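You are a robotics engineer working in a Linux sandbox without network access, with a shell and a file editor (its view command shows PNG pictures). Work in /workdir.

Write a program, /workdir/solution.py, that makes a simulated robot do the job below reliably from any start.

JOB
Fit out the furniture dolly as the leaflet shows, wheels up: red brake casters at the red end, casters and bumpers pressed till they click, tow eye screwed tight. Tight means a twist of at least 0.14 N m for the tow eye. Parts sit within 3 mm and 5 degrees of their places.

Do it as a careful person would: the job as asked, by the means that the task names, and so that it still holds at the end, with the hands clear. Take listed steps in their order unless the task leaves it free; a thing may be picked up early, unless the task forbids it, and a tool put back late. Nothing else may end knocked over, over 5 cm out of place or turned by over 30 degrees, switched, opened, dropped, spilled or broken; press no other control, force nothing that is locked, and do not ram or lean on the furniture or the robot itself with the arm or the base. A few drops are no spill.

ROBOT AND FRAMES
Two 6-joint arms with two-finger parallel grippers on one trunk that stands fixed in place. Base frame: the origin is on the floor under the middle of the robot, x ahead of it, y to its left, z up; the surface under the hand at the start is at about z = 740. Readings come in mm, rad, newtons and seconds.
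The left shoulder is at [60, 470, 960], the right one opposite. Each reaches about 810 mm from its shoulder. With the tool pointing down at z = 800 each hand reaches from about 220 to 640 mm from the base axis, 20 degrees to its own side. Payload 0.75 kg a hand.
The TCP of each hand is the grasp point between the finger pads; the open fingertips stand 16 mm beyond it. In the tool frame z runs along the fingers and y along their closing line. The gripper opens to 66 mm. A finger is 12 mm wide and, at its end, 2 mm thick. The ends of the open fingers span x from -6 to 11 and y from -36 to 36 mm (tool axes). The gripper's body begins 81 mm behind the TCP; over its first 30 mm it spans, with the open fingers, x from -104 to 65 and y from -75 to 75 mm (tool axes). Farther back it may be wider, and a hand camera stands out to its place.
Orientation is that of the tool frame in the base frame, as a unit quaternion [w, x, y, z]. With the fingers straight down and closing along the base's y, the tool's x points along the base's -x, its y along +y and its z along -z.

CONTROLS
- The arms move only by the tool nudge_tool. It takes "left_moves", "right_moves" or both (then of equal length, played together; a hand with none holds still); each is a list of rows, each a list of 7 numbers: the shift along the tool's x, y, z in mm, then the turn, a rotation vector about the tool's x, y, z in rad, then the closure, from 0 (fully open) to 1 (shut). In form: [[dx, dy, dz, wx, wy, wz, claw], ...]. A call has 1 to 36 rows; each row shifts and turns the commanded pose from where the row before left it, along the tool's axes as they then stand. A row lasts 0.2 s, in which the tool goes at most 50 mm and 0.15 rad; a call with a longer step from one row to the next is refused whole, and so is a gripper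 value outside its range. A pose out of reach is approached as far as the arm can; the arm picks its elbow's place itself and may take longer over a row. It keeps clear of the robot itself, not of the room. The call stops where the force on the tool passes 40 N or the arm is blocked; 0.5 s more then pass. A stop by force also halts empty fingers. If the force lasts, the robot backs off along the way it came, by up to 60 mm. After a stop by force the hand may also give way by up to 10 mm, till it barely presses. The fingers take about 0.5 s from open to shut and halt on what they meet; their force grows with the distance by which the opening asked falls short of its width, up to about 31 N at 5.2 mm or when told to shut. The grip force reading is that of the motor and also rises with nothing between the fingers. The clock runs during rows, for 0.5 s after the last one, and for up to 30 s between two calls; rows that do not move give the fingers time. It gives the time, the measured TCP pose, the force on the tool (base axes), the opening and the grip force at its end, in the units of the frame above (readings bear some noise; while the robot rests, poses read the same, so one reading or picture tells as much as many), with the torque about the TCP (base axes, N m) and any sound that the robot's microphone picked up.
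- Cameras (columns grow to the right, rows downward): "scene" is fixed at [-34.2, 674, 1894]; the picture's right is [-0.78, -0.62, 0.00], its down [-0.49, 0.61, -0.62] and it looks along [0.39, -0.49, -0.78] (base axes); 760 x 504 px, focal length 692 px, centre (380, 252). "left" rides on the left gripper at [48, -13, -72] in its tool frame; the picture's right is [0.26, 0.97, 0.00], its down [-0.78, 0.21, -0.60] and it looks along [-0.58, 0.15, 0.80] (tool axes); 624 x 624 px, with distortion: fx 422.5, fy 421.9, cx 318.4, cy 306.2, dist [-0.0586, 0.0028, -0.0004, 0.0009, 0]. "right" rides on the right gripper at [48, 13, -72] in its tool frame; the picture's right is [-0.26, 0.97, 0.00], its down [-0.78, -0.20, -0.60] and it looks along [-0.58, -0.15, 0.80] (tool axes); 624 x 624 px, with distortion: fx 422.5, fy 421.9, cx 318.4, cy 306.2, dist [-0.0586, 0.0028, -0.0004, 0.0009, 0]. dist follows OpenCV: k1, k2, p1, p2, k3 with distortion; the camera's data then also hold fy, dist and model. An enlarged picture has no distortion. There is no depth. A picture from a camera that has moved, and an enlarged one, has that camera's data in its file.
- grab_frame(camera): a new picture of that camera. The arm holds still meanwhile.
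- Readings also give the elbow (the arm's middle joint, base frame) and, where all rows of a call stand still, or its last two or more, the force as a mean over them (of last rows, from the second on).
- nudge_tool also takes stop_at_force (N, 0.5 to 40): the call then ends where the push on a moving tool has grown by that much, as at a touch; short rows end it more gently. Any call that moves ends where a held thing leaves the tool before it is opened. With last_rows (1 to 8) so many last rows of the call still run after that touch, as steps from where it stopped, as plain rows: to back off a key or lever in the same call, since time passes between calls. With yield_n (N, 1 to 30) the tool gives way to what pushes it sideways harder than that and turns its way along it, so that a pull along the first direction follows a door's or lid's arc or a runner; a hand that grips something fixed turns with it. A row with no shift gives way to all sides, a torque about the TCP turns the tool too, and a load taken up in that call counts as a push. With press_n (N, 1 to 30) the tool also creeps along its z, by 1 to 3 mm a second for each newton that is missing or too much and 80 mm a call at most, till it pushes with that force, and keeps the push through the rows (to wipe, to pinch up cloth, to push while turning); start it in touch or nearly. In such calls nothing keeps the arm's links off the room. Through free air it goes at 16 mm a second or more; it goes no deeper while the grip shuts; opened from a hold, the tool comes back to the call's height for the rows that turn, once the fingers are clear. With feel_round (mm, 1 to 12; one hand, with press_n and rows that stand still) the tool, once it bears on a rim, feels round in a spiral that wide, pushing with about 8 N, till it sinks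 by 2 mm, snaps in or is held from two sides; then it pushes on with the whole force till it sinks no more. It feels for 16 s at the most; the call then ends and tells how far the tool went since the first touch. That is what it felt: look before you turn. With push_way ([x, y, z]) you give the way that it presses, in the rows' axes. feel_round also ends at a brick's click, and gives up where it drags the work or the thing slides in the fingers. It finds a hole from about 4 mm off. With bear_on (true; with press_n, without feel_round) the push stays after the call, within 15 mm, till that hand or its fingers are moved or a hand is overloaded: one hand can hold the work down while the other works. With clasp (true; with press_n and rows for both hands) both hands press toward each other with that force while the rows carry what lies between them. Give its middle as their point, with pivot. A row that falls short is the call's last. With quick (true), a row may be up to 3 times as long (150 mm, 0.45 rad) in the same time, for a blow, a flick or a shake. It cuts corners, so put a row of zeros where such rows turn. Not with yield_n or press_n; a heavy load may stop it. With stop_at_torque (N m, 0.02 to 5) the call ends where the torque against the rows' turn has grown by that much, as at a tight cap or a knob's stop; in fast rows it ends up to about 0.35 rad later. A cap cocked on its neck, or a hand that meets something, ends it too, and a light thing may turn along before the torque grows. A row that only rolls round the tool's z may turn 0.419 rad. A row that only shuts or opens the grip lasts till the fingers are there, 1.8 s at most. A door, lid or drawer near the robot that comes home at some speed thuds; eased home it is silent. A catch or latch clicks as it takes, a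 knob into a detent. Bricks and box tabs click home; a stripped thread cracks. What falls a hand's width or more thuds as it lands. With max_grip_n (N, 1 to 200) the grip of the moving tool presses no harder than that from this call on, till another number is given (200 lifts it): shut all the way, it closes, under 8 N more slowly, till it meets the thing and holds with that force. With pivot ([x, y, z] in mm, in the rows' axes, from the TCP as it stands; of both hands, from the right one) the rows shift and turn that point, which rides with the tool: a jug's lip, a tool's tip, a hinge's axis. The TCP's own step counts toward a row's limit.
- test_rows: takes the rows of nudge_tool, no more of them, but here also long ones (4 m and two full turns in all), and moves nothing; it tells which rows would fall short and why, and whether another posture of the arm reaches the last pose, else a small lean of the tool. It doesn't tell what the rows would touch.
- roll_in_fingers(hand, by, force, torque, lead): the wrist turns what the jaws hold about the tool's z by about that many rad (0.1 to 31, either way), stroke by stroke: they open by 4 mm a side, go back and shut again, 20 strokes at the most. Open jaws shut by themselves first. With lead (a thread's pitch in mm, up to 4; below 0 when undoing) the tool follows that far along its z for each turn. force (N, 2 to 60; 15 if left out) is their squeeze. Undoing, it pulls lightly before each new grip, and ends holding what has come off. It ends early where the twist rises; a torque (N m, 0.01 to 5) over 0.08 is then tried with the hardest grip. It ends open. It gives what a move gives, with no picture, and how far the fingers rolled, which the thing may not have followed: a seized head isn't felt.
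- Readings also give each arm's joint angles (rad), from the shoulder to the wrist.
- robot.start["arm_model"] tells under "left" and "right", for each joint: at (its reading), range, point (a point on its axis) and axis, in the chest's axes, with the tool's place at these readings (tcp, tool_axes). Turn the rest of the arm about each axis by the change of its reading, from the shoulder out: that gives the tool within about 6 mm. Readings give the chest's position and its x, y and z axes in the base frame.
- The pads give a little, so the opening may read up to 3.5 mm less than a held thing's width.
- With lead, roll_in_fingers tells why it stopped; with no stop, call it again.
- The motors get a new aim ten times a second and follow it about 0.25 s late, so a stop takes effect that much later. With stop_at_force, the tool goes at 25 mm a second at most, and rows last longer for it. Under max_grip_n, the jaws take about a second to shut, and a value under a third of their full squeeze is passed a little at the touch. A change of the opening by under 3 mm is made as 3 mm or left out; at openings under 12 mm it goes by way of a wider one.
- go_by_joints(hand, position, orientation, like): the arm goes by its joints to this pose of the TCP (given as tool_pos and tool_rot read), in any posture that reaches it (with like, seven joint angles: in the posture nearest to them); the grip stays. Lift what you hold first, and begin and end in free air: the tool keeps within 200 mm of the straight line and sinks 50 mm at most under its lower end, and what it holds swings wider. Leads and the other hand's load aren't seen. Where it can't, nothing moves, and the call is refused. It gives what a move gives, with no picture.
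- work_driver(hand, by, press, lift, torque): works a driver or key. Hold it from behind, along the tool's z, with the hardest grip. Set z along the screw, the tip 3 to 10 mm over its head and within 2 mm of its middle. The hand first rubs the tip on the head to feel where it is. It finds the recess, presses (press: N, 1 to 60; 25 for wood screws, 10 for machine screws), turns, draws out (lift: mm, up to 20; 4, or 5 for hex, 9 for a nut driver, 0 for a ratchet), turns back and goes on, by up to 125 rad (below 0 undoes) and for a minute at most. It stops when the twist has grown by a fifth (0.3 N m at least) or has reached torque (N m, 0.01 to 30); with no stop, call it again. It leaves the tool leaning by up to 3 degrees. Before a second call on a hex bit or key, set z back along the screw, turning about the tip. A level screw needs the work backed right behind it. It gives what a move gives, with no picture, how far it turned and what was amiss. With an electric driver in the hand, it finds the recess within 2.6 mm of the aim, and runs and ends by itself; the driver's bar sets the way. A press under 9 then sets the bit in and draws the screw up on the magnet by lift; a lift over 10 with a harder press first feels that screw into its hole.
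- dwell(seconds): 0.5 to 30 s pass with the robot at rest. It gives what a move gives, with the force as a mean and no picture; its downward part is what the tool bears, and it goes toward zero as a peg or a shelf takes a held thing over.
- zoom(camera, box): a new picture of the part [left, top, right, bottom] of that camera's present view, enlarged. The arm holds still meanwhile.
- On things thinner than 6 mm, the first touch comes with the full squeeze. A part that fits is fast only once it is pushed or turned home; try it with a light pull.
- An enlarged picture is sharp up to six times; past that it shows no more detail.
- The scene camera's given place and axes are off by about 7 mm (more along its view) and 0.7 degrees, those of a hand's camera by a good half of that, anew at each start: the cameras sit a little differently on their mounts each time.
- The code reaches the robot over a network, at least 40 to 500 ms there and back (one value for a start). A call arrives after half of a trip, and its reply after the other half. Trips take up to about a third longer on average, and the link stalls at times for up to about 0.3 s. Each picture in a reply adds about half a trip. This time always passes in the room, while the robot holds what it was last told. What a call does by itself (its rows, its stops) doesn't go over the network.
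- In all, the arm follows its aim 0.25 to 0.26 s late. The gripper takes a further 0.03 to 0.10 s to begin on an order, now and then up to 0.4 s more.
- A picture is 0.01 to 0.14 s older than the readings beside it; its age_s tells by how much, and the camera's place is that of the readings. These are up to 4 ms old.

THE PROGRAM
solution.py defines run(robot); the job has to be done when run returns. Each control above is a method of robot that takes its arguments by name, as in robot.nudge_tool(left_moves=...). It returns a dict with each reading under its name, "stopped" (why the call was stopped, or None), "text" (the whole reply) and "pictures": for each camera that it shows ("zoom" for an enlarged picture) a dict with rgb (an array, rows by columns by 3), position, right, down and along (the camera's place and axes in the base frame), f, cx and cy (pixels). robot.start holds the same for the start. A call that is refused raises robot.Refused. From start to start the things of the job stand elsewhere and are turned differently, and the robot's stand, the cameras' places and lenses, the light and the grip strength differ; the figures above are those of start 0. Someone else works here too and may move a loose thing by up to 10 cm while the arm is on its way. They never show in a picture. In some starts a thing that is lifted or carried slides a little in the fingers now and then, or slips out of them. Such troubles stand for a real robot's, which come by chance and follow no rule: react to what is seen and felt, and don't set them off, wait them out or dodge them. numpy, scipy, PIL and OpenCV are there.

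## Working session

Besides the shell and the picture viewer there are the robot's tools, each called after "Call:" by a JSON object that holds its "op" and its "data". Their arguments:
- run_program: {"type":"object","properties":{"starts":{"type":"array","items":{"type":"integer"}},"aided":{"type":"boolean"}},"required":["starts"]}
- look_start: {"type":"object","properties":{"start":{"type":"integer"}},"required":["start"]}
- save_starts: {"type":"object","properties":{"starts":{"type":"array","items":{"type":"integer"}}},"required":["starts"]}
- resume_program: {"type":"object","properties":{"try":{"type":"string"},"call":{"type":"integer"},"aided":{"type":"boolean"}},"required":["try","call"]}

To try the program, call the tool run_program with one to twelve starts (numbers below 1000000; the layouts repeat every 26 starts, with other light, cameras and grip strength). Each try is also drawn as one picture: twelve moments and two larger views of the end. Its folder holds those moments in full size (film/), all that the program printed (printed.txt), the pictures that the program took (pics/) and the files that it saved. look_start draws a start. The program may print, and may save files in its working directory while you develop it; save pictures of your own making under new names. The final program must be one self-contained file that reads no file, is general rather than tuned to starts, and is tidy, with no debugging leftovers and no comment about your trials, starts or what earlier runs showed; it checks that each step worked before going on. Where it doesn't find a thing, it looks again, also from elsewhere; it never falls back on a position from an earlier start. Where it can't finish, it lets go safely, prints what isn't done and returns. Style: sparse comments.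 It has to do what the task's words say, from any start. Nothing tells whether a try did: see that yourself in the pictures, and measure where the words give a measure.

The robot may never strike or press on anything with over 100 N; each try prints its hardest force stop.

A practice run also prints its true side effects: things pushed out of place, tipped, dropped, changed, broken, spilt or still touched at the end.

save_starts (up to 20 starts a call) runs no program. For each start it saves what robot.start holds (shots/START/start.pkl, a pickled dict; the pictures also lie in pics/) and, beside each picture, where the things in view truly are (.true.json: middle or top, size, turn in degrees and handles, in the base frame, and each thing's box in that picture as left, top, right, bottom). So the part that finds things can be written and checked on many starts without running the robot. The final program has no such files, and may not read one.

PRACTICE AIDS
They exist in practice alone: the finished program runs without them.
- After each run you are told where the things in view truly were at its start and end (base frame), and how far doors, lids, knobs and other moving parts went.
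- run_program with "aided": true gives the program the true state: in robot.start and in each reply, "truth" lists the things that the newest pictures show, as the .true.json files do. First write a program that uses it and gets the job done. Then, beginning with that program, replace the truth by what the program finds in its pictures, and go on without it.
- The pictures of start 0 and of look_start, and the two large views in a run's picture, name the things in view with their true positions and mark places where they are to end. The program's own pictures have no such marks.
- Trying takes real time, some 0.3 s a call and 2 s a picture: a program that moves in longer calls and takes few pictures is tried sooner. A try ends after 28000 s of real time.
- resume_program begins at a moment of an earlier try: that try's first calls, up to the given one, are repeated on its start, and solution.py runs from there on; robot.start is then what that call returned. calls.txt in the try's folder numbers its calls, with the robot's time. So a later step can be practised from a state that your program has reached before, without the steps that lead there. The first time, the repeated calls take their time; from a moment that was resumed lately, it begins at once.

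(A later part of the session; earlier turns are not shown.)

```bash
cd /workdir; cat src/f_search.py src/g_world.py
```

```text
# ---------------------------------------------------------------- finding things in a picture

def resting(kind, down):
    """The pose in which a thing rests on a level with this direction of its own pointing down."""
    R = swing(unit(down), -EZ) if unit(down)[2] < 0.999 else turn(EX * math.pi)
    corners = np.concatenate([solid.corners for solid in SHAPES[kind]]) @ R.T
    return Pose(-EZ * corners[:, 2].min(), R)


class Looks:
    """How a kind of thing is sought: the colour and size of its telling patch, and the ways it may rest."""

    def __init__(self, kind, paint, patch, size, period, step, downs):
        self.paint, self.patch, self.size = PAINT_INDEX[paint], vec(*patch), size
        self.stances = [resting(kind, down) for down in downs]
        self.period, self.step = period * DEG, step * DEG
        self.corners = np.concatenate([solid.corners for solid in SHAPES[kind]])

    def yaws(self, stance):
        period = self.period if abs(stance.R[2, 2]) > 0.99 else 2 * math.pi
        return np.arange(0, period - 1e-6, self.step)


CASTERS = ("brake caster", "plain caster")
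CASTER_DOWNS = [-EZ, (0, 1, 0.045), (0, -1, 0.045)]
LOOKS = {"frame": Looks("frame", "wood", (0, 0, RAIL_TOP), 260, 360, 6, [-EZ]),
         "bushing block": Looks("bushing block", "block", (0, 0, BLOCK_TOP), 110, 360, 10, [-EZ]),
         "caster block": Looks("caster block", "block", (0, 0, BLOCK_TOP), 110, 180, 10, [-EZ]),
         "tray": Looks("tray", "tray", (0, 0, 28), 100, 180, 15, [-EZ]),
         "brake caster": Looks("brake caster", "red", AXLE, 36, 360, 20, CASTER_DOWNS),
         "plain caster": Looks("plain caster", "hub", AXLE, 30, 360, 15, CASTER_DOWNS),
         "bumper": Looks("bumper", "black", (0, 0, 13), 40, 180, 15, [-EZ, EZ, EX, EY]),
         "bushing": Looks("bushing", "white", (0, 0, 5), 22, 20, 20, [-EZ, (1, 0, -0.2), EZ]),
         "eye": Looks("eye", "steel", (0, 0, 15), 30, 180, 15, [(0, 1, 0.17)])}
TONE_SPREAD = np.array([{"table": (0.2, 0.03, 0.03), "red": (0.25, 0.17, 0.05), "yellow": (0.15, 0.07, 0.13),
                         "hole": (0.45, 0.1, 0.12), "bore": (0.55, 0.04, 0.04), "void": (0.5, 0.07, 0.05),
                         "steel": (0.6, 0.08, 0.07), "brass": (0.3, 0.1, 0.1), "hub": (0.25, 0.04, 0.035),
                         "grey": (0.17, 0.022, 0.022), "tray": (0.3, 0.025, 0.025)}.get(name, (0.19, 0.04, 0.04)) for name in PAINT])


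def tones(rgb):
    light = rgb.mean(-1, keepdims=True) + 10
    return np.concatenate([np.log(light / 150), -np.diff(rgb, axis=-1) / light], -1)


def pixel_grid(low, high, step):
    return np.stack(np.meshgrid(np.arange(low[0], high[0], step), np.arange(low[1], high[1], step)), -1)


def gleam(picture, pose, play):
    """Shift the eye by up to `play` mm to where the picture shows its lights and darks best; gives the match and the pose."""
    def detail(image):
        return np.clip(cv2.GaussianBlur(image, (0, 0), 0.7) - cv2.GaussianBlur(image, (0, 0), 3), -0.25, 0.25).astype(np.float32)

    centre = pose @ LOOKS["eye"].patch
    scale = picture.f[0] / max(norm(centre - picture.pose.p), 60)
    outline, step = picture.project(pose @ LOOKS["eye"].corners), max(scale, 0.8)
    low, high, reach = outline.min(0) - 3 * step, outline.max(0) + 4 * step, math.ceil(play * scale / step)
    wide = pixel_grid(low - reach * step, high + reach * step, step)
    rays = unit(picture.rays(wide[reach:-reach, reach:-reach])) @ picture.pose.R.T
    depth, _, normal = cast([(SHAPES["eye"], pose)], picture.pose.p, rays.reshape(-1, 3))
    body = np.isfinite(depth).reshape(rays.shape[:2])
    model = body * np.interp(rebound(rays, normal.reshape(rays.shape)), (-0.2, 0.8), (-0.4, 0.4))
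    seen = detail(np.log(picture.colours(wide, 0.7 if step < 2 else 1.2)[..., 2] + 30)) * picture.shows(wide)
    near = ndimage.binary_dilation(body, iterations=2).astype(np.float32)
    match = cv2.matchTemplate(seen, detail(model) * near, cv2.TM_CCORR)
    match /= np.sqrt(np.abs(cv2.matchTemplate(seen * seen + 4e-4, near, cv2.TM_CCORR)) * np.sum(detail(model) ** 2 * near) + 1e-6)
    shift = (np.array(np.unravel_index(match.argmax(), match.shape)[::-1]) - reach) * step
    return match.max(), pose.moved(picture.on_level(picture.project(centre) + shift, centre[2]) - centre)


def find_eye(picture, guesses, play, others, cov=None):
    """The best fit of the eye near any of the guessed poses, by its gleam and its edges."""
    match, pose = max((gleam(picture, guess, play) for guess in guesses), key=lambda find: find[0])
    fit = refine(picture, SHAPES["eye"], pose, spread((1.2, 1.2, 1), 2, 5) if cov is None else cov, others, reaches=(5, 4, 3, 2.5))
    return Fit(fit.pose, fit.information, match + fit.score / 3, fit.count / max(fit.score, 0.1))


class Evidence:
    """A picture set against the things already known; what they leave unexplained speaks for a new one."""
    STEP = 2

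    def __init__(self, picture, known, even=True):
        self.picture, self.known = picture, known
        self.pixels = pixel_grid((0, 0), picture.size, self.STEP)
        rays = unit(picture.rays(self.pixels)) @ picture.pose.R.T
        depth, paint, normal = (a.reshape(rays.shape[:2] + a.shape[1:]) for a in cast(known, picture.pose.p, rays.reshape(-1, 3)))
        self.usable = picture.shows(self.pixels, 1) & (rays[..., 2] < -0.1)
        self.bare = np.isinf(depth) & self.usable
        self.depth = ndimage.maximum_filter(depth, 3)
        rgb, ground = picture.colours(self.pixels), picture.on_level(self.pixels, TABLE)
        plain = self.bare & (np.ptp(rgb, axis=2) < 0.15 * rgb.mean(2)) & (rgb.mean(2) > 70)
        plain &= (np.abs(ground[..., 0] - 480) < 170) & (np.abs(ground[..., 1]) < 400)
        self.light = np.median(rgb[plain], 0) / 140 if plain.sum() > 500 else np.ones(3)
        self.tones = tones(rgb / self.light)
        if even:
            table = self.bare & (np.abs(self.tones[..., 1:]).max(2) < 0.07) & (np.abs(self.tones[..., 0] + 0.15) < 0.45)
            weight, level = (ndimage.gaussian_filter(a.astype(np.float32), 18) for a in (table, table * self.tones[..., 0]))
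            self.tones[..., 0] -= level / (weight + 0.05)
        self.unexplained = np.minimum(self.misfit(paint, normal), 5.5)
        for shift in ((2, 0), (-2, 0), (0, 2), (0, -2)):
            near = self.misfit(np.roll(paint, shift, (0, 1)), np.roll(normal, shift, (0, 1)))
            self.unexplained = np.minimum(self.unexplained, near + 1)

    def misfit(self, paint, normal, at=np.s_[:]):
        """Negative log likelihood of the picture's tones for a paint; shade is likelier than glare."""
        width = TONE_SPREAD[paint]
        miss = (self.tones[at] - tones(np.minimum(shaded(paint, normal), 250 / self.light))) / width
        miss[..., 0] *= np.where((miss[..., 0] > 0) & (paint == PAINT_INDEX["table"]), 1.7, 1)
        return np.sum(miss * miss, -1) / 2 + np.where(paint == PAINT_INDEX["steel"], 2.0, 0.5 * (paint != PAINT_INDEX["table"]))

    def gain(self, paint, normal, at=np.s_[:]):
        return np.clip((self.unexplained[at] - np.minimum(self.misfit(paint, normal, at), 6.2)) / 3, -1, 1) * self.usable[at]

    def explain(self, kind, pose):
        self.usable &= ~outline_mask(self.picture, [(SHAPES[kind], pose)], 1)[::self.STEP, ::self.STEP]

    def seeds(self, looks, inside, count):
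        """Pixels where a patch of the telling colour is, within the area asked for."""
        points = self.picture.on_level(self.pixels, TABLE + 25)
        allowed = inside(points) & self.usable
        if not allowed.any():
            return []
        scale = self.picture.f[0] / np.median(np.linalg.norm(points[allowed] - self.picture.pose.p, axis=1))
        size = max(3, int(looks.size * scale / self.STEP))
        patch = ndimage.gaussian_filter(np.maximum(self.gain(looks.paint, EZ), 0), size / 3.5) * allowed
        familiar, usable = (ndimage.uniform_filter(a.astype(np.float32), size + int(110 * scale / self.STEP))
                            for a in ((self.unexplained < 4) & self.usable, self.usable))
        patch *= np.clip(familiar / (usable + 0.01) * 3 - 0.5, 0, 1) if looks.size < 200 else 1
        peaks = np.flatnonzero((patch == ndimage.maximum_filter(patch, size)) & (patch > 0.12))
        return self.pixels.reshape(-1, 2)[peaks[np.argsort(-patch.flat[peaks])][:count]]

    def match(self, kind, pose, play):
        """Shift a thing by up to `play` mm to where its colours explain the most; gives the merit and the pose."""
        picture, looks = self.picture, LOOKS[kind]
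        outline = picture.project(pose @ looks.corners)
        low, high = outline.min(0), outline.max(0)
        step = max(math.sqrt(np.prod(high - low)) / (36 if kind == "frame" else 20), 1)
        pixels = pixel_grid(low - 2 * step, high + 2.5 * step, step)
        depth, paint, normal = cast([(SHAPES[kind], pose)], picture.pose.p, unit(picture.rays(pixels.reshape(-1, 2))) @ picture.pose.R.T)
        body = np.isfinite(depth).reshape(pixels.shape[:2])
        rim = (ndimage.binary_dilation(body, iterations=2) & ~body).ravel()
        body, pixels = body.ravel(), pixels.reshape(-1, 2)
        anchor = pose @ looks.patch
        scale = picture.f[0] / norm(anchor - picture.pose.p)
        if body.sum() < 20:
            return -1.0, pose

        def cells(chosen, shifts):
            at = np.rint((pixels[chosen] + shifts[:, None]) / self.STEP).astype(int)
            return np.clip(at[..., 1], 0, self.bare.shape[0] - 1), np.clip(at[..., 0], 0, self.bare.shape[1] - 1)

        shift = np.zeros(2)
        for reach in (play * scale, play * scale / 3.5):
            shifts = shift + pixel_grid((-3, -3), (4, 4), 1).reshape(-1, 2) * reach / 3
            at = cells(body, shifts)
            merit = (self.gain(paint[body], normal[body], at) * (self.depth[at] > depth[body] - 8)).sum(1)
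            merit -= np.maximum(self.gain(looks.paint, EZ, cells(rim, shifts)), 0).sum(1)
            shift = shifts[merit.argmax()]
        area = (step / scale) ** 2
        return merit.max() * area, pose.moved(picture.on_level(picture.project(anchor) + shift, anchor[2]) - anchor)

    def trace(self, kind, pose, play):
        """The same by a thing's edges, for those as grey as the table."""
        picture, anchor = self.picture, pose @ LOOKS[kind].patch
        sight = anchor - picture.pose.p
        for score, R in slide(picture, SHAPES[kind], pose, play * picture.f[0] / norm(sight), self.known, points=70):
            return score, pose.moved(picture.on_level(picture.project(picture.pose.p + R @ sight), anchor[2]) - anchor)
        return -1.0, pose

    def best_of(self, kind, guesses, play):
        """The pose among the guesses that both colours and edges bear out best."""
        if kind == "eye":
            fits = [find_eye(self.picture, guesses, play, self.known)]
        else:
            place = self.trace if kind == "plain caster" else self.match
            ranked, fits = sorted((place(kind, guess, play) for guess in guesses), key=lambda match: -match[0]), []
            for k, (merit, pose) in enumerate(ranked):
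                alike = sum(np.allclose(pose.R[2], other.R[2], atol=0.1) for _, other in ranked[:k])
                if merit > max(0.75 * ranked[0][0], 0) and alike < 2 + (k < 3):
                    fits.append(refine(self.picture, SHAPES[kind], pose, spread((8, 8, 1.5), 1, 10), self.known))
        for fit in fits:
            fit.merit = self.match(kind, fit.pose, 1.5)[0]
            fit.rank = math.sqrt(max(fit.merit, 0)) * fit.score ** 2
        return max(fits, key=lambda fit: fit.rank, default=Fit(guesses[0]))

    def search(self, kind, inside, count, holes=(), level=lambda point: TABLE):
        """Fits of a kind of thing: upright in the given holes, and resting wherever its colour shows."""
        picture, looks = self.picture, LOOKS[kind]
        fits = [self.best_of(kind, [Pose(hole, turn(EZ * yaw)) for yaw in looks.yaws(Pose())], 5)
                for hole in holes if picture.shows(picture.project(hole), 12)]
        for seed in self.seeds(looks, inside, count):
            for support in {TABLE, float(level(picture.on_level(seed, TABLE + RAIL_TOP + 12)))}:
                guesses = []
                for stance in looks.stances[kind in CASTERS and support > TABLE:]:
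                    spot = picture.on_level(seed, support + (stance @ looks.patch)[2])
                    guesses += [Pose(spot, turn(EZ * yaw) @ stance.R) @ Pose(-looks.patch) for yaw in looks.yaws(stance)]
                fit = self.best_of(kind, guesses, 0.25 * looks.size + 15)
                fits += [fit] * bool(abs(level(fit.pose.p) - support) < 20)
        return [fit for fit in fits if fit.rank > 0 and inside(fit.pose.p)]


# ---------------------------------------------------------------- what stands on the table

FIXTURES = ("bushing block", "caster block", "tray")
PARTS = ("brake caster", "plain caster", "bumper", "bushing", "eye")
WANTED = {"bushing block": 1, "caster block": 1, "tray": 1, "brake caster": 2, "plain caster": 2, "bumper": 2, "bushing": 4, "eye": 1}
FULL_MERIT = {"frame": 12000, "bushing block": 3000, "caster block": 2000, "tray": 6000, "brake caster": 700,
              "plain caster": 500, "bumper": 1500, "bushing": 300, "eye": 150}
FULL_SCORE = {"frame": 0.7, "caster block": 0.7, "tray": 0.7, "brake caster": 0.85, "plain caster": 0.85, "eye": 0.85}
CELL, MAP_LOW, MAP_HIGH = 3.0, vec(90, -720), vec(870, 690)
MAP = np.stack(np.meshgrid(*[np.arange(a, b, CELL) for a, b in zip(MAP_LOW, MAP_HIGH)], indexing="ij"), -1)
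MAP_POINTS = np.dstack([MAP, np.full(MAP.shape[:2], TABLE)])


def cells_of(points):
    at = np.clip(np.rint((points[..., :2] - MAP_LOW) / CELL).astype(int), 0, np.subtract(MAP.shape[:2], 1))
    return at[..., 0], at[..., 1]


def heights_of(scene):
    heights = np.full(MAP.shape[:2], TABLE, np.float32)
    tops = [pose @ solid.corners for solids, pose in scene for solid in solids]
    for corners in sorted(tops, key=lambda corners: corners[:, 2].max()):
        outline = cv2.convexHull(np.stack(cells_of(corners)[::-1], 1).astype(np.int32))
        cv2.fillConvexPoly(heights, outline, float(max(corners[:, 2].max(), TABLE)))
    return heights


def widened(heights, radius):
    size = 2 * round(radius / CELL) + 1
    return cv2.dilate(heights, cv2.getStructuringElement(cv2.MORPH_ELLIPSE, (size, size)))


def room_from(blocked):
    return ndimage.distance_transform_edt(~blocked) * CELL


def quality(kind, fit):
    return fit.score / FULL_SCORE.get(kind, 1) * min(fit.merit / FULL_MERIT[kind], 1)


class Thing:
    """A block or a part. One that sits on the frame keeps its pose in the frame's axes."""

    def __init__(self, kind, pose):
        self.kind, self.fitted, self.failed = kind, False, []
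        self.place(pose)

    def place(self, pose, body=None):
        self.local, self.body = pose, body

    @property
    def pose(self):
        return self.body.frame @ self.local if self.body else self.local

    @property
    def middle(self):
        corners = LOOKS[self.kind].corners
        return self.pose @ ((corners.min(0) + corners.max(0)) / 2)


class World:
    def __init__(self, body):
        self.body, self.things, self.first_yaw = body, [], body.frame.yaw
        self.front, self.left, self.refuted = 240.0, 520.0, []
        self.clear = np.zeros(MAP.shape[:2], bool)
        self.beyond, self.leeway = np.zeros(MAP.shape[:2]), np.inf

    def of(self, *kinds):
        return [thing for thing in self.things if thing.kind in kinds]

    def loose(self, *kinds):
        return [thing for thing in self.of(*kinds) if not thing.fitted]

    def missing(self, kinds=PARTS):
        return [kind for kind in kinds if len(self.of(kind)) < WANTED[kind]]

    def scene(self, without=None, near=None):
        things = [thing for thing in self.things if thing is not without
                  and (near is None or norm((thing.middle - near)[:2]) < 190)]
        return [(SHAPES["frame"], self.body.frame)] + [(SHAPES[thing.kind], thing.pose) for thing in things]

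    def inside(self, points):
        right = min([thing.pose.p[1] - 230 for thing in self.of("caster block")], default=-560)
        x, y = points[..., 0], points[..., 1]
        return (x > self.front - 15) & (x < 790) & (y > right) & (y < self.left + 15) & (self.beyond[cells_of(points)] < self.leeway)

    def holes(self, kind, without=None):
        """The free holes in which this kind of part can stand."""
        holes = []
        if kind in CASTERS:
            holes += [block.pose @ hole for block in self.of("caster block") for hole in CASTER_HOLES]
        if kind in ("bushing", "eye"):
            holes += [self.body.frame @ socket for socket in SOCKETS]
        if kind == "bushing":
            holes += [block.pose @ hole for block in self.of("bushing block") for hole in BUSHING_HOLES]
        if kind == "eye":
            holes += [block.pose @ EYE_HOLE for block in self.of("bushing block")]
        taken = [thing.pose.p for thing in self.things if thing is not without and thing.kind not in FIXTURES]
        return [hole for hole in holes if all(norm(hole - point) > 20 for point in taken)]

    def block_under(self, point):
        for block in self.of(*FIXTURES[:2]):
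            if np.all(np.abs(block.pose.inv() @ point - EZ * BLOCK_TOP) < (50, 68, 6)):
                return block

    def settle(self, thing, pose):
        """Note where a loose thing is. On the frame it goes along with it, and a block takes along what stands in it."""
        for part in self.loose(*PARTS) if thing.kind in FIXTURES else ():
            if self.block_under(part.pose.p) is thing:
                part.place(pose @ thing.pose.inv() @ part.pose)
        local = self.body.frame.inv() @ pose
        carried = abs(local.p[0]) < 165 and abs(local.p[1]) < 112 and (local @ LOOKS[thing.kind].corners)[:, 2].min() > 6
        thing.place(*((local, self.body) if carried else (pose,)))

    def level(self):
        """A function for the height of what a part could rest on at a point."""
        heights = heights_of(self.scene()[:1] + [(SHAPES[block.kind], block.pose) for block in self.of(*FIXTURES)])
        return lambda point: heights[cells_of(point)]

    def candidates(self, pictures, kinds):
        """Fits of the missing things of these kinds, each with the evidence that it came from."""
        found, level = [], self.level()
        for picture in pictures if self.missing(kinds) else ():
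            evidence = Evidence(picture, self.scene(), even="tray" not in kinds)
            for kind in self.missing(kinds):
                count, holes = WANTED[kind] - len(self.of(kind)) + 3, self.holes(kind)
                fits = evidence.search(kind, self.inside, count, holes, level if kind in PARTS else lambda point: TABLE)
                for fit in fits:
                    if norm(fit.pose.p - picture.pose.p) > 400 and any(kind == k and norm(fit.pose.p - p) < 20 for k, p in self.refuted):
                        continue
                    upright = tilt_of(fit.pose.R) < 20 * DEG
                    odds = 1.0 if upright != (kind in CASTERS) else 0.6 if kind == "eye" else 0.85
                    odds = 1.15 if upright and any(norm(fit.pose.p - hole) < 7 for hole in holes) else odds
                    found.append((odds, kind, fit, evidence))
        return found

    def take_in(self, found, bar):
        """Accept candidates, the surest first; what one explains no longer counts for another."""
        while found:
            found.sort(key=lambda find: find[0] * quality(find[1], find[2]))
            odds, kind, fit, evidence = found[-1]
            if odds * quality(kind, fit) < bar:
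                break
            found.pop()
            thing, rivals = Thing(kind, fit.pose), self.of(*FIXTURES if kind in FIXTURES else PARTS)
            if self.missing([kind]) and all(norm(thing.middle - other.middle) > (70 if kind in FIXTURES else 20) for other in rivals):
                self.settle(thing, fit.pose)
                self.things.append(thing)
                for seen in {find[3] for find in found}:
                    seen.explain(kind, fit.pose)
                for _, other, rival, seen in found:
                    if norm(rival.pose.p - fit.pose.p) < 150:
                        rival.merit = min(rival.merit, seen.match(other, rival.pose, 1.5)[0])

    def map_table(self, pictures):
        """Find the table's front and left edges, where it is seen to be bare, and where the job's area ends."""
        taken = heights_of(self.scene()) > TABLE
        xs, ys = MAP[taken].T
        fronts, lefts, unshaded, clear = [], [], room_from(taken) > 20, np.zeros_like(taken)
        for picture in pictures:
            evidence = Evidence(picture, self.scene())
            pixels = picture.project(MAP_POINTS)
            seen = picture.shows(pixels) & ((picture.pose.inv() @ MAP_POINTS)[..., 2] > 50)
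            seen &= sample(evidence.bare.astype(np.float32), pixels / evidence.STEP) > 0.99
            clear |= seen & (sample(evidence.unexplained.astype(np.float32), pixels / evidence.STEP) < 2.5)
            tone = np.where((seen & unshaded)[..., None], tones(picture.colours(pixels)) * (1, 2.5, 2.5), np.nan)
            rows, columns = MAP[:, 0, 0], MAP[0, :, 1]
            fronts += first_edge(tone[rows < xs.min() + 15][::-1][:, np.abs(columns) < 420], rows[rows < xs.min() + 15][::-1])
            lefts += first_edge(tone[(rows > xs.min()) & (rows < 760)][:, columns > ys.max() - 15].swapaxes(0, 1),
                                columns[columns > ys.max() - 15])
            picture.blurs.clear()
        self.front = sorted(fronts)[len(fronts) // 2] if fronts else xs.min() - 10
        self.left = sorted(lefts)[(len(lefts) - 1) // 2] if lefts else ys.max() + 10
        # Behind and to the right of the job's things stand the leaflet and other work.
        outline = np.concatenate([MAP[taken], [(MAP_LOW[0], ys.min() - 100), (xs.max() - 60, ys.min() - 60),
                                               (MAP_LOW[0], MAP_HIGH[1]), (xs.max() - 30, MAP_HIGH[1])]])
        area = np.zeros(MAP.shape[:2], np.uint8)
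        cv2.fillConvexPoly(area, cv2.convexHull(np.stack(cells_of(outline)[::-1], 1).astype(np.int32)), 1)
        self.beyond = room_from(area > 0)
        self.clear = (ndimage.binary_closing(clear, iterations=2) | ndimage.binary_dilation(taken, iterations=5))
        self.clear &= (MAP[..., 0] > self.front) & (MAP[..., 1] < self.left) & (self.beyond < 10)

    def backdrop(self):
        return (TABLE + np.clip(2.2 * (self.beyond - 18), 0, 190)).astype(np.float32)

    def heights(self, without=None):
        return np.maximum(heights_of(self.scene(without)), self.backdrop())

    def spots(self, thing, avoid=False, count=16):
        """Bare places on the table with room for a part, spread out, those that both arms reach first."""
        room = room_from(~self.clear | (heights_of(self.scene(thing)) > TABLE) | avoid)[::3, ::3]
        roomy = room > {"bushing": 32, "bumper": 56}.get(thing.kind, 62)
        points, spots = MAP_POINTS[::3, ::3][roomy], []
        far = np.max([np.linalg.norm(points - arm.shoulder, axis=1) for arm in self.body.arms.values()], 0)
        for point in points[np.argsort(far - 2 * np.minimum(room[roomy], 65))]:
            if len(spots) < count and all(norm(point - spot) > 30 + 4 * len(spots) for spot in spots):
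                spots.append(point)
        return spots

    def on_table(self, thing, avoid=False, count=16):
        """Poses in which a part may be put on the table: a caster on its side, the others upright."""
        stance = LOOKS[thing.kind].stances[0]
        if thing.kind in CASTERS:
            stance = LOOKS[thing.kind].stances[1 if thing.pose.R[2, 1] < 0 else 2]
            stance = stance.moved(-(stance @ vec(8, 0, 19)) * (1, 1, 0))
        period = {"bushing": 1, "bumper": 180}.get(thing.kind, 360)
        return [flat(*spot[:2], yaw * DEG) @ stance for spot in self.spots(thing, avoid, count) for yaw in range(0, period, 30)]

    def rests(self, thing, goal):
        """Poses in which a part may be set down on its way."""
        holes = [hole for hole in self.holes(thing.kind, thing) if norm(hole - goal) > 20]
        poses = [pose for hole in holes for pose in spun(Pose(hole), 30, {"bushing": 1, "eye": 180}.get(thing.kind, 360))]
        if thing.kind in CASTERS:
            others = [other.pose @ AXLE for other in self.loose(*CASTERS) if other is not thing]
            poses = [pose for pose in poses if all(norm(pose @ AXLE - axle) > 60 for axle in others)]
            return poses + (self.on_table(thing, count=8) if tilt_of(thing.pose.R) > 60 * DEG else [])
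        if thing.kind == "eye":
            return poses
        poses += self.on_table(thing)
        if thing.kind == "bumper" and tilt_of(thing.pose.R) > 120 * DEG:
            poses += [pose for spot in self.spots(thing, count=6) for pose in spun(LOOKS["bumper"].stances[3].moved(spot), 45)]
        return poses


def first_edge(tone, places):
    """The first place at which the tone changes along the whole of a line, as a list of one or none."""
    change = tone[3:] - tone[:-3]
    strength = [norm(np.median(line[np.isfinite(line[:, 0])], 0)) if np.isfinite(line[:, 0]).sum() > 0.4 * len(line) else -1 for line in change]
    for k in range(2, len(strength) - 1):
        if strength[k] > 0.05 and strength[k] >= strength[k + 1] and 0 <= strength[k - 2] < strength[k]:
            return [(places[k] + places[k + 3]) / 2]
    return []
```

```bash
cd /workdir; cat src/h_plan.py
```

```text
# ---------------------------------------------------------------- ways to hold a part and to bring it to its place

PINCH = vec(3, 0, 11)                      # where the fingertips hold a part, in the tool's axes
GAPE = 24.0                                # how much wider than a part the fingers open for it
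RELAY, HANDOVER, TOO_HARD = 3.0, 4.0, 40.0
OTHER = {"left": "right", "right": "left"}
SIDE = {"left": 1, "right": -1}


def stacked(poses):
    return np.array([pose.R for pose in poses]), np.array([pose.p for pose in poses])


def composed(outer, inner):
    """Every pose of one stack applied to every pose of another."""
    (Ra, pa), (Rb, pb) = outer, inner
    return Ra[:, None] @ Rb, pa[:, None] + pb @ np.swapaxes(Ra, 1, 2)


def spun(pose, step=20, period=360):
    return [pose.turned(turn(EZ * angle * DEG)) for angle in range(0, period, step)]


def sprinkled(solids, spacing):
    ends = np.concatenate([solid.ends for solid in solids])
    points = np.concatenate([np.linspace(a, b, 2 + int(norm(b - a) / spacing)) for a, b in ends])
    return points[np.unique(np.round(points / (0.4 * spacing)), axis=0, return_index=True)[1]]


@functools.lru_cache(None)
def part_points(kind):
    return sprinkled(SHAPES[kind], 20)


@functools.lru_cache(None)
def hand_points(opening):
    return sprinkled(finger_shapes(opening), 16), sprinkled(carriage_shapes(opening) + PALM, 32)


class Grip:
    """The tool's pose in the axes of the part that it holds."""

    def __init__(self, tool, width, cost=0.0, mounts=0, swivels=False, gape=None):
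        """`mounts` is the greatest lean of the hand, in degrees, at which this grip may fit the part."""
        self.tool, self.width, self.cost, self.mounts, self.swivels = tool, width, cost, mounts, swivels
        self.gape = gape or min(round(width + GAPE), OPENING)
        lean = math.atan2(-tool.R[2, 0], -tool.R[2, 2]) / DEG
        # The camera sees a part's tip best when it is on the lower side of a leaning hand.
        self.mount_cost = max(15 - lean, 0) / 35 + (max(abs(lean) - 30, 0) / 14) ** 2 if -tool.R[2, 2] > math.cos(mounts * DEG) else np.inf

    def slid(self, tool):
        return Grip(tool, self.width, self.cost, self.mounts, self.swivels, self.gape)

    def narrowed(self):
        return Grip(self.tool, self.width, self.cost + 1.5, self.mounts, self.swivels, round(self.width + 11))


def pinches(centre, closing, approach, angles, width, cost=0.0, pinch=PINCH, **uses):
    grips = []
    for angle, y in itertools.product(angles, (closing, -closing)):
        z = turn(closing * angle * DEG) @ approach
        R = np.stack([np.cross(y, z), y, z], 1)
        grips.append(Grip(Pose(centre - R @ pinch, R), width, cost, **uses))
    return grips


def both_ways(*angles):
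    return sorted({sign * angle for angle in angles for sign in (1, -1)})


ROUND = [turn(EZ * angle * DEG) @ EX for angle in range(0, 180, 20)]
CASTER_GRIPS = (pinches(vec(2, 0, 24), EY, -EZ, both_ways(0, 15, 28, 38, 46, 54), 25.3, mounts=62)
                + pinches(AXLE, EY, -EZ, (0, 20, 35, 50, 65), 25.3, 0.5)
                + pinches(vec(0, 0, -11), EX, EZ, both_ways(45, 60, 75), 9.0, 0.5)
                + pinches(vec(0, 0, -15), EX, EZ, both_ways(90), 9.0, 0.8)
                + [grip for angle in (-30, 0, 30) for grip in pinches(AXLE, turn(EY * angle * DEG) @ EX, turn(EY * angle * DEG) @ EZ,
                                                                      both_ways(55, 90, 110, 130), 49.0, 1.0, swivels=True)])
GRIPS = {"plain caster": CASTER_GRIPS, "brake caster": CASTER_GRIPS,
         "bushing": [grip for way in ROUND for grip in pinches(vec(0, 0, 6), way, -EZ, both_ways(0, 18, 30, 42, 52), 26.5, mounts=62)
                     + pinches(vec(0, 0, 5), way, -EZ, both_ways(90, 135), 26.5, 1.0)],
         "bumper": (pinches(vec(0, 0, 15), EX, -EZ, both_ways(0, 15, 28, 38, 46, 54), 33.0, mounts=62)
                    + pinches(vec(0, 0, 13), EX, -EZ, both_ways(135), 33.0, 1.0)
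                    + pinches(vec(0, 0, 13), EZ, EX, both_ways(0, 45, 135) + [180], 25.0, 1.0)),
         "eye": (pinches(vec(0, 0, RING), EX, -EZ, [0], 33.2, pinch=vec(1, 0, 9.5), mounts=10)
                 + pinches(vec(0, 0, RING), EX, -EZ, both_ways(18, 34, 50), 33.2, 0.5))}


class Relief:
    """The heights of all that a hand must keep clear of."""

    def __init__(self, heights):
        self.heights = heights
        # For the fingers, then for the hand's body: heights widened by a margin, and the cost of dipping into them.
        self.levels = [[(heights - 3, np.inf), (widened(heights, 3) - 3, 2.0), (widened(heights, 9) - 3, 0.5)],
                       [(widened(heights, 6) + 3, np.inf), (widened(heights, 9) + 9, 2.0), (widened(heights, 18) + 16, 0.5)]]

    def crowding(self, R, p, groups):
        cost = np.zeros(len(p))
        for points, levels in zip(groups, self.levels):
            at = (R.reshape(-1, 3) @ points.T).reshape(len(p), 3, -1).swapaxes(1, 2) + p[:, None]
            cells = cells_of(at)
            cost += np.max([np.where((at[..., 2] < heights[cells]).any(1), price, 0) for heights, price in levels], 0)
        return cost

    def cost(self, arm, poses, grips, lift=35):
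        """How awkward each grip is at each pose of a part, and a little above it."""
        R, p = composed(stacked(poses), stacked([grip.tool for grip in grips]))
        cost = np.maximum(arm.strain(R, p), arm.strain(R, p + lift * EZ) - 0.5) + [grip.cost for grip in grips]
        cost[np.outer([abs(pose.R[2, 1]) < 0.95 for pose in poses], [grip.swivels for grip in grips])] = np.inf
        gapes = np.array([grip.gape for grip in grips])
        for gape in set(gapes):
            tried = np.isfinite(cost) & (gapes == gape)
            if tried.any():
                cost[tried] += self.crowding(R[tried], p[tried], hand_points(gape))
        return cost


def clashes(grips, others):
    """The cost of two hands holding one part at once, for each pair of grips, as they come and go."""
    def reaching(held, coming):
        clouds = [grip.tool @ np.concatenate([np.concatenate(hand_points(opening)) - back * EZ for opening, back in
                                              ((round(grip.width), 0), (grip.gape, 0), (grip.gape, 25))]) for grip in coming]
        starts, cloud = np.cumsum([0] + [len(points) for points in clouds[:-1]]), np.concatenate(clouds)
        room = []
        for grip in held:
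            points = grip.tool.inv() @ cloud
            gaps = [solid.distance(points) * (1 if k < 2 else 0.45) for k, solid in enumerate(hand_shapes(grip.width))]
            room.append(np.minimum.reduceat(np.min(gaps, 0), starts))
        return np.array(room)

    room = np.minimum(reaching(grips, others), reaching(others, grips).T)
    return np.where(room > 5, np.maximum(11 - room, 0) / 3, np.inf)


@functools.lru_cache(None)
def caster_clashes(grips):
    """A caster held by its wheel swings, so it is neither given nor taken that way."""
    firm = [[k for k, grip in enumerate(some) if not grip.swivels] for some in (grips, CASTER_GRIPS)]
    cost = np.full((len(grips), len(CASTER_GRIPS)), np.inf)
    if firm[0]:
        cost[np.ix_(*firm)] = clashes([grips[k] for k in firm[0]], [CASTER_GRIPS[k] for k in firm[1]])
    return cost


MEETING_TURNS = Rotation.random(900, random_state=1).as_matrix()


class Route:
    """The cheapest way of a part to any of some poses: at once, set down to be taken anew, or from hand to hand."""

    def __init__(self, world, thing, goals, mounting=True, holding=None):
        self.world, self.thing, self.goals, self.arms = world, thing, goals, world.body.arms
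        self.relief = Relief(world.heights(thing))
        self.grips = GRIPS[thing.kind] + [holding] * bool(holding)
        extra = np.array([grip.mount_cost if mounting else 0 for grip in self.grips])
        self.direct = {hand: self.relief.cost(arm, goals, self.grips) + extra for hand, arm in self.arms.items()}
        self.to_go = {hand: self.direct[hand].min(0) for hand in HANDS}
        self.rests, self.meetings = [], []

    def widen(self, cost):
        """Take in the ways by a resting place or the other hand, unless the direct one is cheap enough."""
        if cost < RELAY or self.rests or self.meetings:
            return self
        self.rests = self.world.rests(self.thing, self.goals[0].p)
        if self.rests:
            self.resting = {hand: self.relief.cost(arm, self.rests, self.grips) for hand, arm in self.arms.items()}
        if self.thing.kind in CASTERS:
            self.meetings = [Pose((self.world.front + 95, 0, TABLE + 150), R) for R in MEETING_TURNS]
            pointing = composed(stacked(self.meetings), stacked([grip.tool for grip in self.grips]))[0][..., 1, 2]
            self.meeting = {hand: self.relief.cost(arm, self.meetings, self.grips) + 8 * np.maximum(SIDE[hand] * pointing + 0.2, 0)
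                            for hand, arm in self.arms.items()}
            self.clash = caster_clashes(tuple(CASTER_GRIPS))
            if len(self.grips) > len(CASTER_GRIPS):
                self.clash = np.pad(np.vstack([self.clash, caster_clashes((self.grips[-1],))]), ((0, 0), (0, 1)), constant_values=np.inf)
        for _ in range(3):
            self.to_go = {hand: np.min([cost.min(0) for cost in self.ways(hand).values()], 0) for hand in HANDS}
        return self

    def ways(self, hand):
        """For each kind of next step, the whole cost by the part's next pose and the grip held now."""
        ways, usual = {"goal": self.direct[hand]}, slice(len(GRIPS[self.thing.kind]))
        if self.rests:
            onward = np.min([(self.resting[taker] + self.to_go[taker])[:, usual].min(1) for taker in HANDS], 0)
            ways["rest"] = self.resting[hand] + onward[:, None] + RELAY
        if self.meetings:
            onward = self.meeting[OTHER[hand]] + self.to_go[OTHER[hand]]
            ways["hand over"] = self.meeting[hand] + HANDOVER + np.stack(
                [(onward[:, np.isfinite(row)] + row[np.isfinite(row)]).min(1, initial=np.inf) for row in self.clash], 1)
        return ways

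    def first(self):
        """The cost from where the part lies, with the hand and grip to take it by."""
        return self.widen(self.taking()[0]).taking()

    def taking(self):
        grips = self.grips + [grip.narrowed() for grip in self.grips]
        costs = np.array([self.relief.cost(self.arms[hand], [self.thing.pose], grips)[0] + np.tile(self.to_go[hand], 2) for hand in HANDS])
        for hand, tool in self.thing.failed:
            costs[HANDS.index(hand)] += [2.5 * (norm(rotvec(tool.T @ self.thing.pose.R @ grip.tool.R)) < 0.3) for grip in grips]
        hand, grip = np.unravel_index(costs.argmin(), costs.shape)
        return costs.min(), HANDS[hand], grips[grip]

    def next(self, hand):
        """The cost from the grip held now, the step to take, the part's pose at it and the other hand's grip."""
        self.widen(self.direct[hand][:, -1].min())
        step, costs = min(((step, costs[:, -1]) for step, costs in self.ways(hand).items()), key=lambda way: way[1].min())
        k, taken = costs.argmin(), None
        if step == "hand over":
            taken = self.grips[(self.meeting[OTHER[hand]][k] + self.to_go[OTHER[hand]] + self.clash[-1]).argmin()]
        return costs[k], step, {"goal": self.goals, "rest": self.rests, "hand over": self.meetings}[step][k], taken


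# ---------------------------------------------------------------- the places on the frame, and moving the frame into reach

class Seat:
    def __init__(self, kind, point, name):
        self.kind, self.point, self.name, self.thing = kind, point, name, None
        self.poses = spun(Pose(point), 180 if kind == "bumper" else 20)

    def goals(self, frame):
        return [frame @ pose for pose in self.poses]


def leaflet_steps():
    """The seats to fill, step by step."""
    ends = {-1: "plain", 1: "red"}
    return [[Seat("bumper", vec(PIN_X * end, 0, BAR_TOP), f"the bumper at the {ends[end]} end") for end in ends],
            [Seat("eye", INSERT, "the tow eye")],
            [Seat("bushing", socket, f"a bushing at the {ends[np.sign(socket[0])]} end") for socket in SOCKETS],
            *[[Seat(kind, socket + FLANGE * EZ, f"a {kind} at the {ends[end]} end") for socket in SOCKETS if socket[0] * end > 0]
              for end, kind in ((-1, "plain caster"), (1, "brake caster"))]]


def reach_cost(arm, seat, frames):
    """How hard it is for an arm to fill a seat at each pose of the frame, with nothing in the way."""
    grips = [grip for grip in GRIPS[seat.kind] if np.isfinite(grip.mount_cost)]
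    if seat.kind == "bumper":
        R, p = composed(frames, stacked([Pose(seat.point) @ grip.tool for grip in grips]))
        return (arm.strain(R, p + 20 * EZ) + [grip.mount_cost for grip in grips]).min(1)
    radii = np.arange(200.0, 900.0, 10)
    grips = [grip for grip in grips if abs(grip.tool.R[0, 1]) > 0.99] if seat.kind == "bushing" else grips
    poses = [flat(*(arm.shoulder[:2] + (r, 0)), yaw, TABLE + seat.point[2] + 20) for r in radii for yaw in np.arange(4) * math.pi / 2]
    cost = arm.strain(*composed(stacked(poses), stacked([grip.tool for grip in grips]))) + [grip.mount_cost for grip in grips]
    places = frames[1] + frames[0] @ seat.point
    table = np.minimum(cost.reshape(len(radii), -1).min(1), TOO_HARD)
    return np.interp(np.linalg.norm((places - arm.shoulder)[:, :2], axis=1), radii, table)


RAIL_GRIPS = [grip for x in range(-105, 106, 35) for y in (-82.5, 82.5)
              for grip in pinches(vec(x, y, RAIL_TOP - 8), EY, -EZ, both_ways(0, 16, 32, 44), 54.0, 0.5 * (abs(x) > 80))]
FOOTPRINT = vec(170, 110)


def frame_stack(places):
    return turns(EZ, places[..., 2]), np.concatenate([places[..., :2], np.full(places.shape[:-1] + (1,), TABLE)], -1)


def room_beside(places, points):
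    """How far points lie outside the frame at each of its places (x, y, yaw)."""
    R, p = frame_stack(places)
    local = (points - p[..., None, :2]) @ R[..., :2, :2]
    return (np.abs(local) - FOOTPRINT).max(-1).min(-1)


def borne(world, frames, point):
    """Whether the table is right under this point of the frame."""
    return (frames[1] + frames[0] @ point)[..., 0] > world.front + 12


class Shift:
    """A slide of the frame along a path, the parts that lie in its way and the hands' grips on its rails."""

    def __init__(self, path, in_the_way):
        self.path, self.in_the_way, self.grips = [flat(*place) for place in path], in_the_way, {}

    def swept(self):
        return widened(heights_of([([box(*zip(-FOOTPRINT, FOOTPRINT), (0, 1), "wood")], pose) for pose in self.path]), 12) > TABLE

    def find_grips(self, world):
        scene = [(SHAPES[thing.kind], thing.pose) for thing in world.things if not thing.body and thing not in self.in_the_way]
        around = Relief(np.maximum(heights_of(scene), world.backdrop()))
        carried = Relief(heights_of(world.scene()[:1] + [(SHAPES[thing.kind], thing.pose) for thing in world.things if thing.body]))
        carried.levels[0] = [(heights - 20 * (heights < TABLE + RAIL_TOP), price) for heights, price in carried.levels[0]]
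        costs = {hand: np.maximum(around.cost(arm, self.path[::3], RAIL_GRIPS).max(0), carried.cost(arm, self.path[:1], RAIL_GRIPS)[0])
                 for hand, arm in world.body.arms.items()}
        options = {hand: [k for k in np.argsort(costs[hand])[:30] if costs[hand][k] < 6] for hand in HANDS}
        if not all(options.values()):
            return np.inf
        left, right = ([RAIL_GRIPS[k] for k in options[hand]] for hand in HANDS)
        apart = np.array([[(self.path[0].R @ (a.tool @ PINCH - b.tool @ PINCH)) for b in right] for a in left])
        total = costs["left"][options["left"], None] + costs["right"][options["right"]] + clashes(left, right) * 3
        total += np.where(apart[..., 1] > 100, np.maximum(200 - np.linalg.norm(apart, axis=2), 0) / 40, np.inf)
        a, b = np.unravel_index(total.argmin(), total.shape)
        self.grips = {"left": left[a], "right": right[b]}
        return total.min()


def shifts_for(world, seat, later):
    """Slides of the frame that bring a seat into reach, and the later ones too if may be; the best first."""
    here, arms = world.body.state[Body.SLOTS["frame"]], world.body.arms
    moves = np.array(list(itertools.product(np.arange(-225, 81, 15), np.arange(-180, 181, 15), np.arange(-42, 43, 7) * DEG)))
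    places = here + moves
    frames = frame_stack(places)
    margin = 35 * np.abs(np.sin(places[:, 2]))
    steady = np.all([borne(world, (frames[0], frames[1] - margin[:, None] * EX), vec(x, 0, 0)) for x in (-100, 100)], 0)
    keep = steady & borne(world, frames, seat.point) & (places[:, 0] < max(here[0] + 1, 480))
    moves, places = moves[keep], places[keep]
    frames = frame_stack(places)

    def need(seat):
        parts = [thing.pose.p for thing in world.loose(seat.kind)]
        detour = {hand: RELAY * all(norm(point - arm.shoulder) > 740 for point in parts) for hand, arm in arms.items()}
        cost = np.min([reach_cost(arm, seat, frames) + detour[hand] for hand, arm in arms.items()], 0)
        return np.where(borne(world, frames, seat.point), cost, np.inf)

    cost = 1.5 * need(seat) + sum(np.minimum(need(other), 9) * (0.7 if other.kind in ("bumper", "eye") else 0.35) for other in later)
    cost += np.linalg.norm(moves * (1, 1, 200), axis=1) / 120 + 4 * (np.abs(wrap(places[:, 2] - world.first_yaw)) > 28.5 * DEG)
    keep = np.argsort(cost)[:2500]
    keep = keep[cost[keep] < 2 * TOO_HARD]
    # The frame goes straight, or first toward the robot and then sideways and round.
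    share = np.linspace(0, 1, 7)[:, None]
    legs = np.array([np.tile(share, 3), np.clip(np.hstack([2 * share, 2 * share - 1, 2 * share - 1]), 0, 1)])
    paths = (here + moves[keep, None, None] * legs).reshape(-1, len(share), 3)
    cost = (cost[keep, None] + (0, 0.3)).ravel()
    blocking = {}
    for thing in world.things:
        if not thing.body and norm(thing.pose.p[:2] - here[:2]) < 520:
            points = (thing.pose @ part_points(thing.kind))[:, :2]
            points = points if thing.kind in FIXTURES else points[ConvexHull(points).vertices]
            room = room_beside(paths, points)
            blocking[thing] = room.min(1) < min(10, room[0, 0] - 1)
            cost += np.where(blocking[thing], RELAY if thing.kind in ("bushing", "bumper") else np.inf, 0)
    offered = []
    for k in np.argsort(cost):
        if np.isfinite(cost[k]) and all(norm((paths[k, -1] - place) * (1, 1, 200)) > 32 for place in offered):
            offered.append(paths[k, -1])
            yield Shift(paths[k], [thing for thing in blocking if blocking[thing][k]])
```

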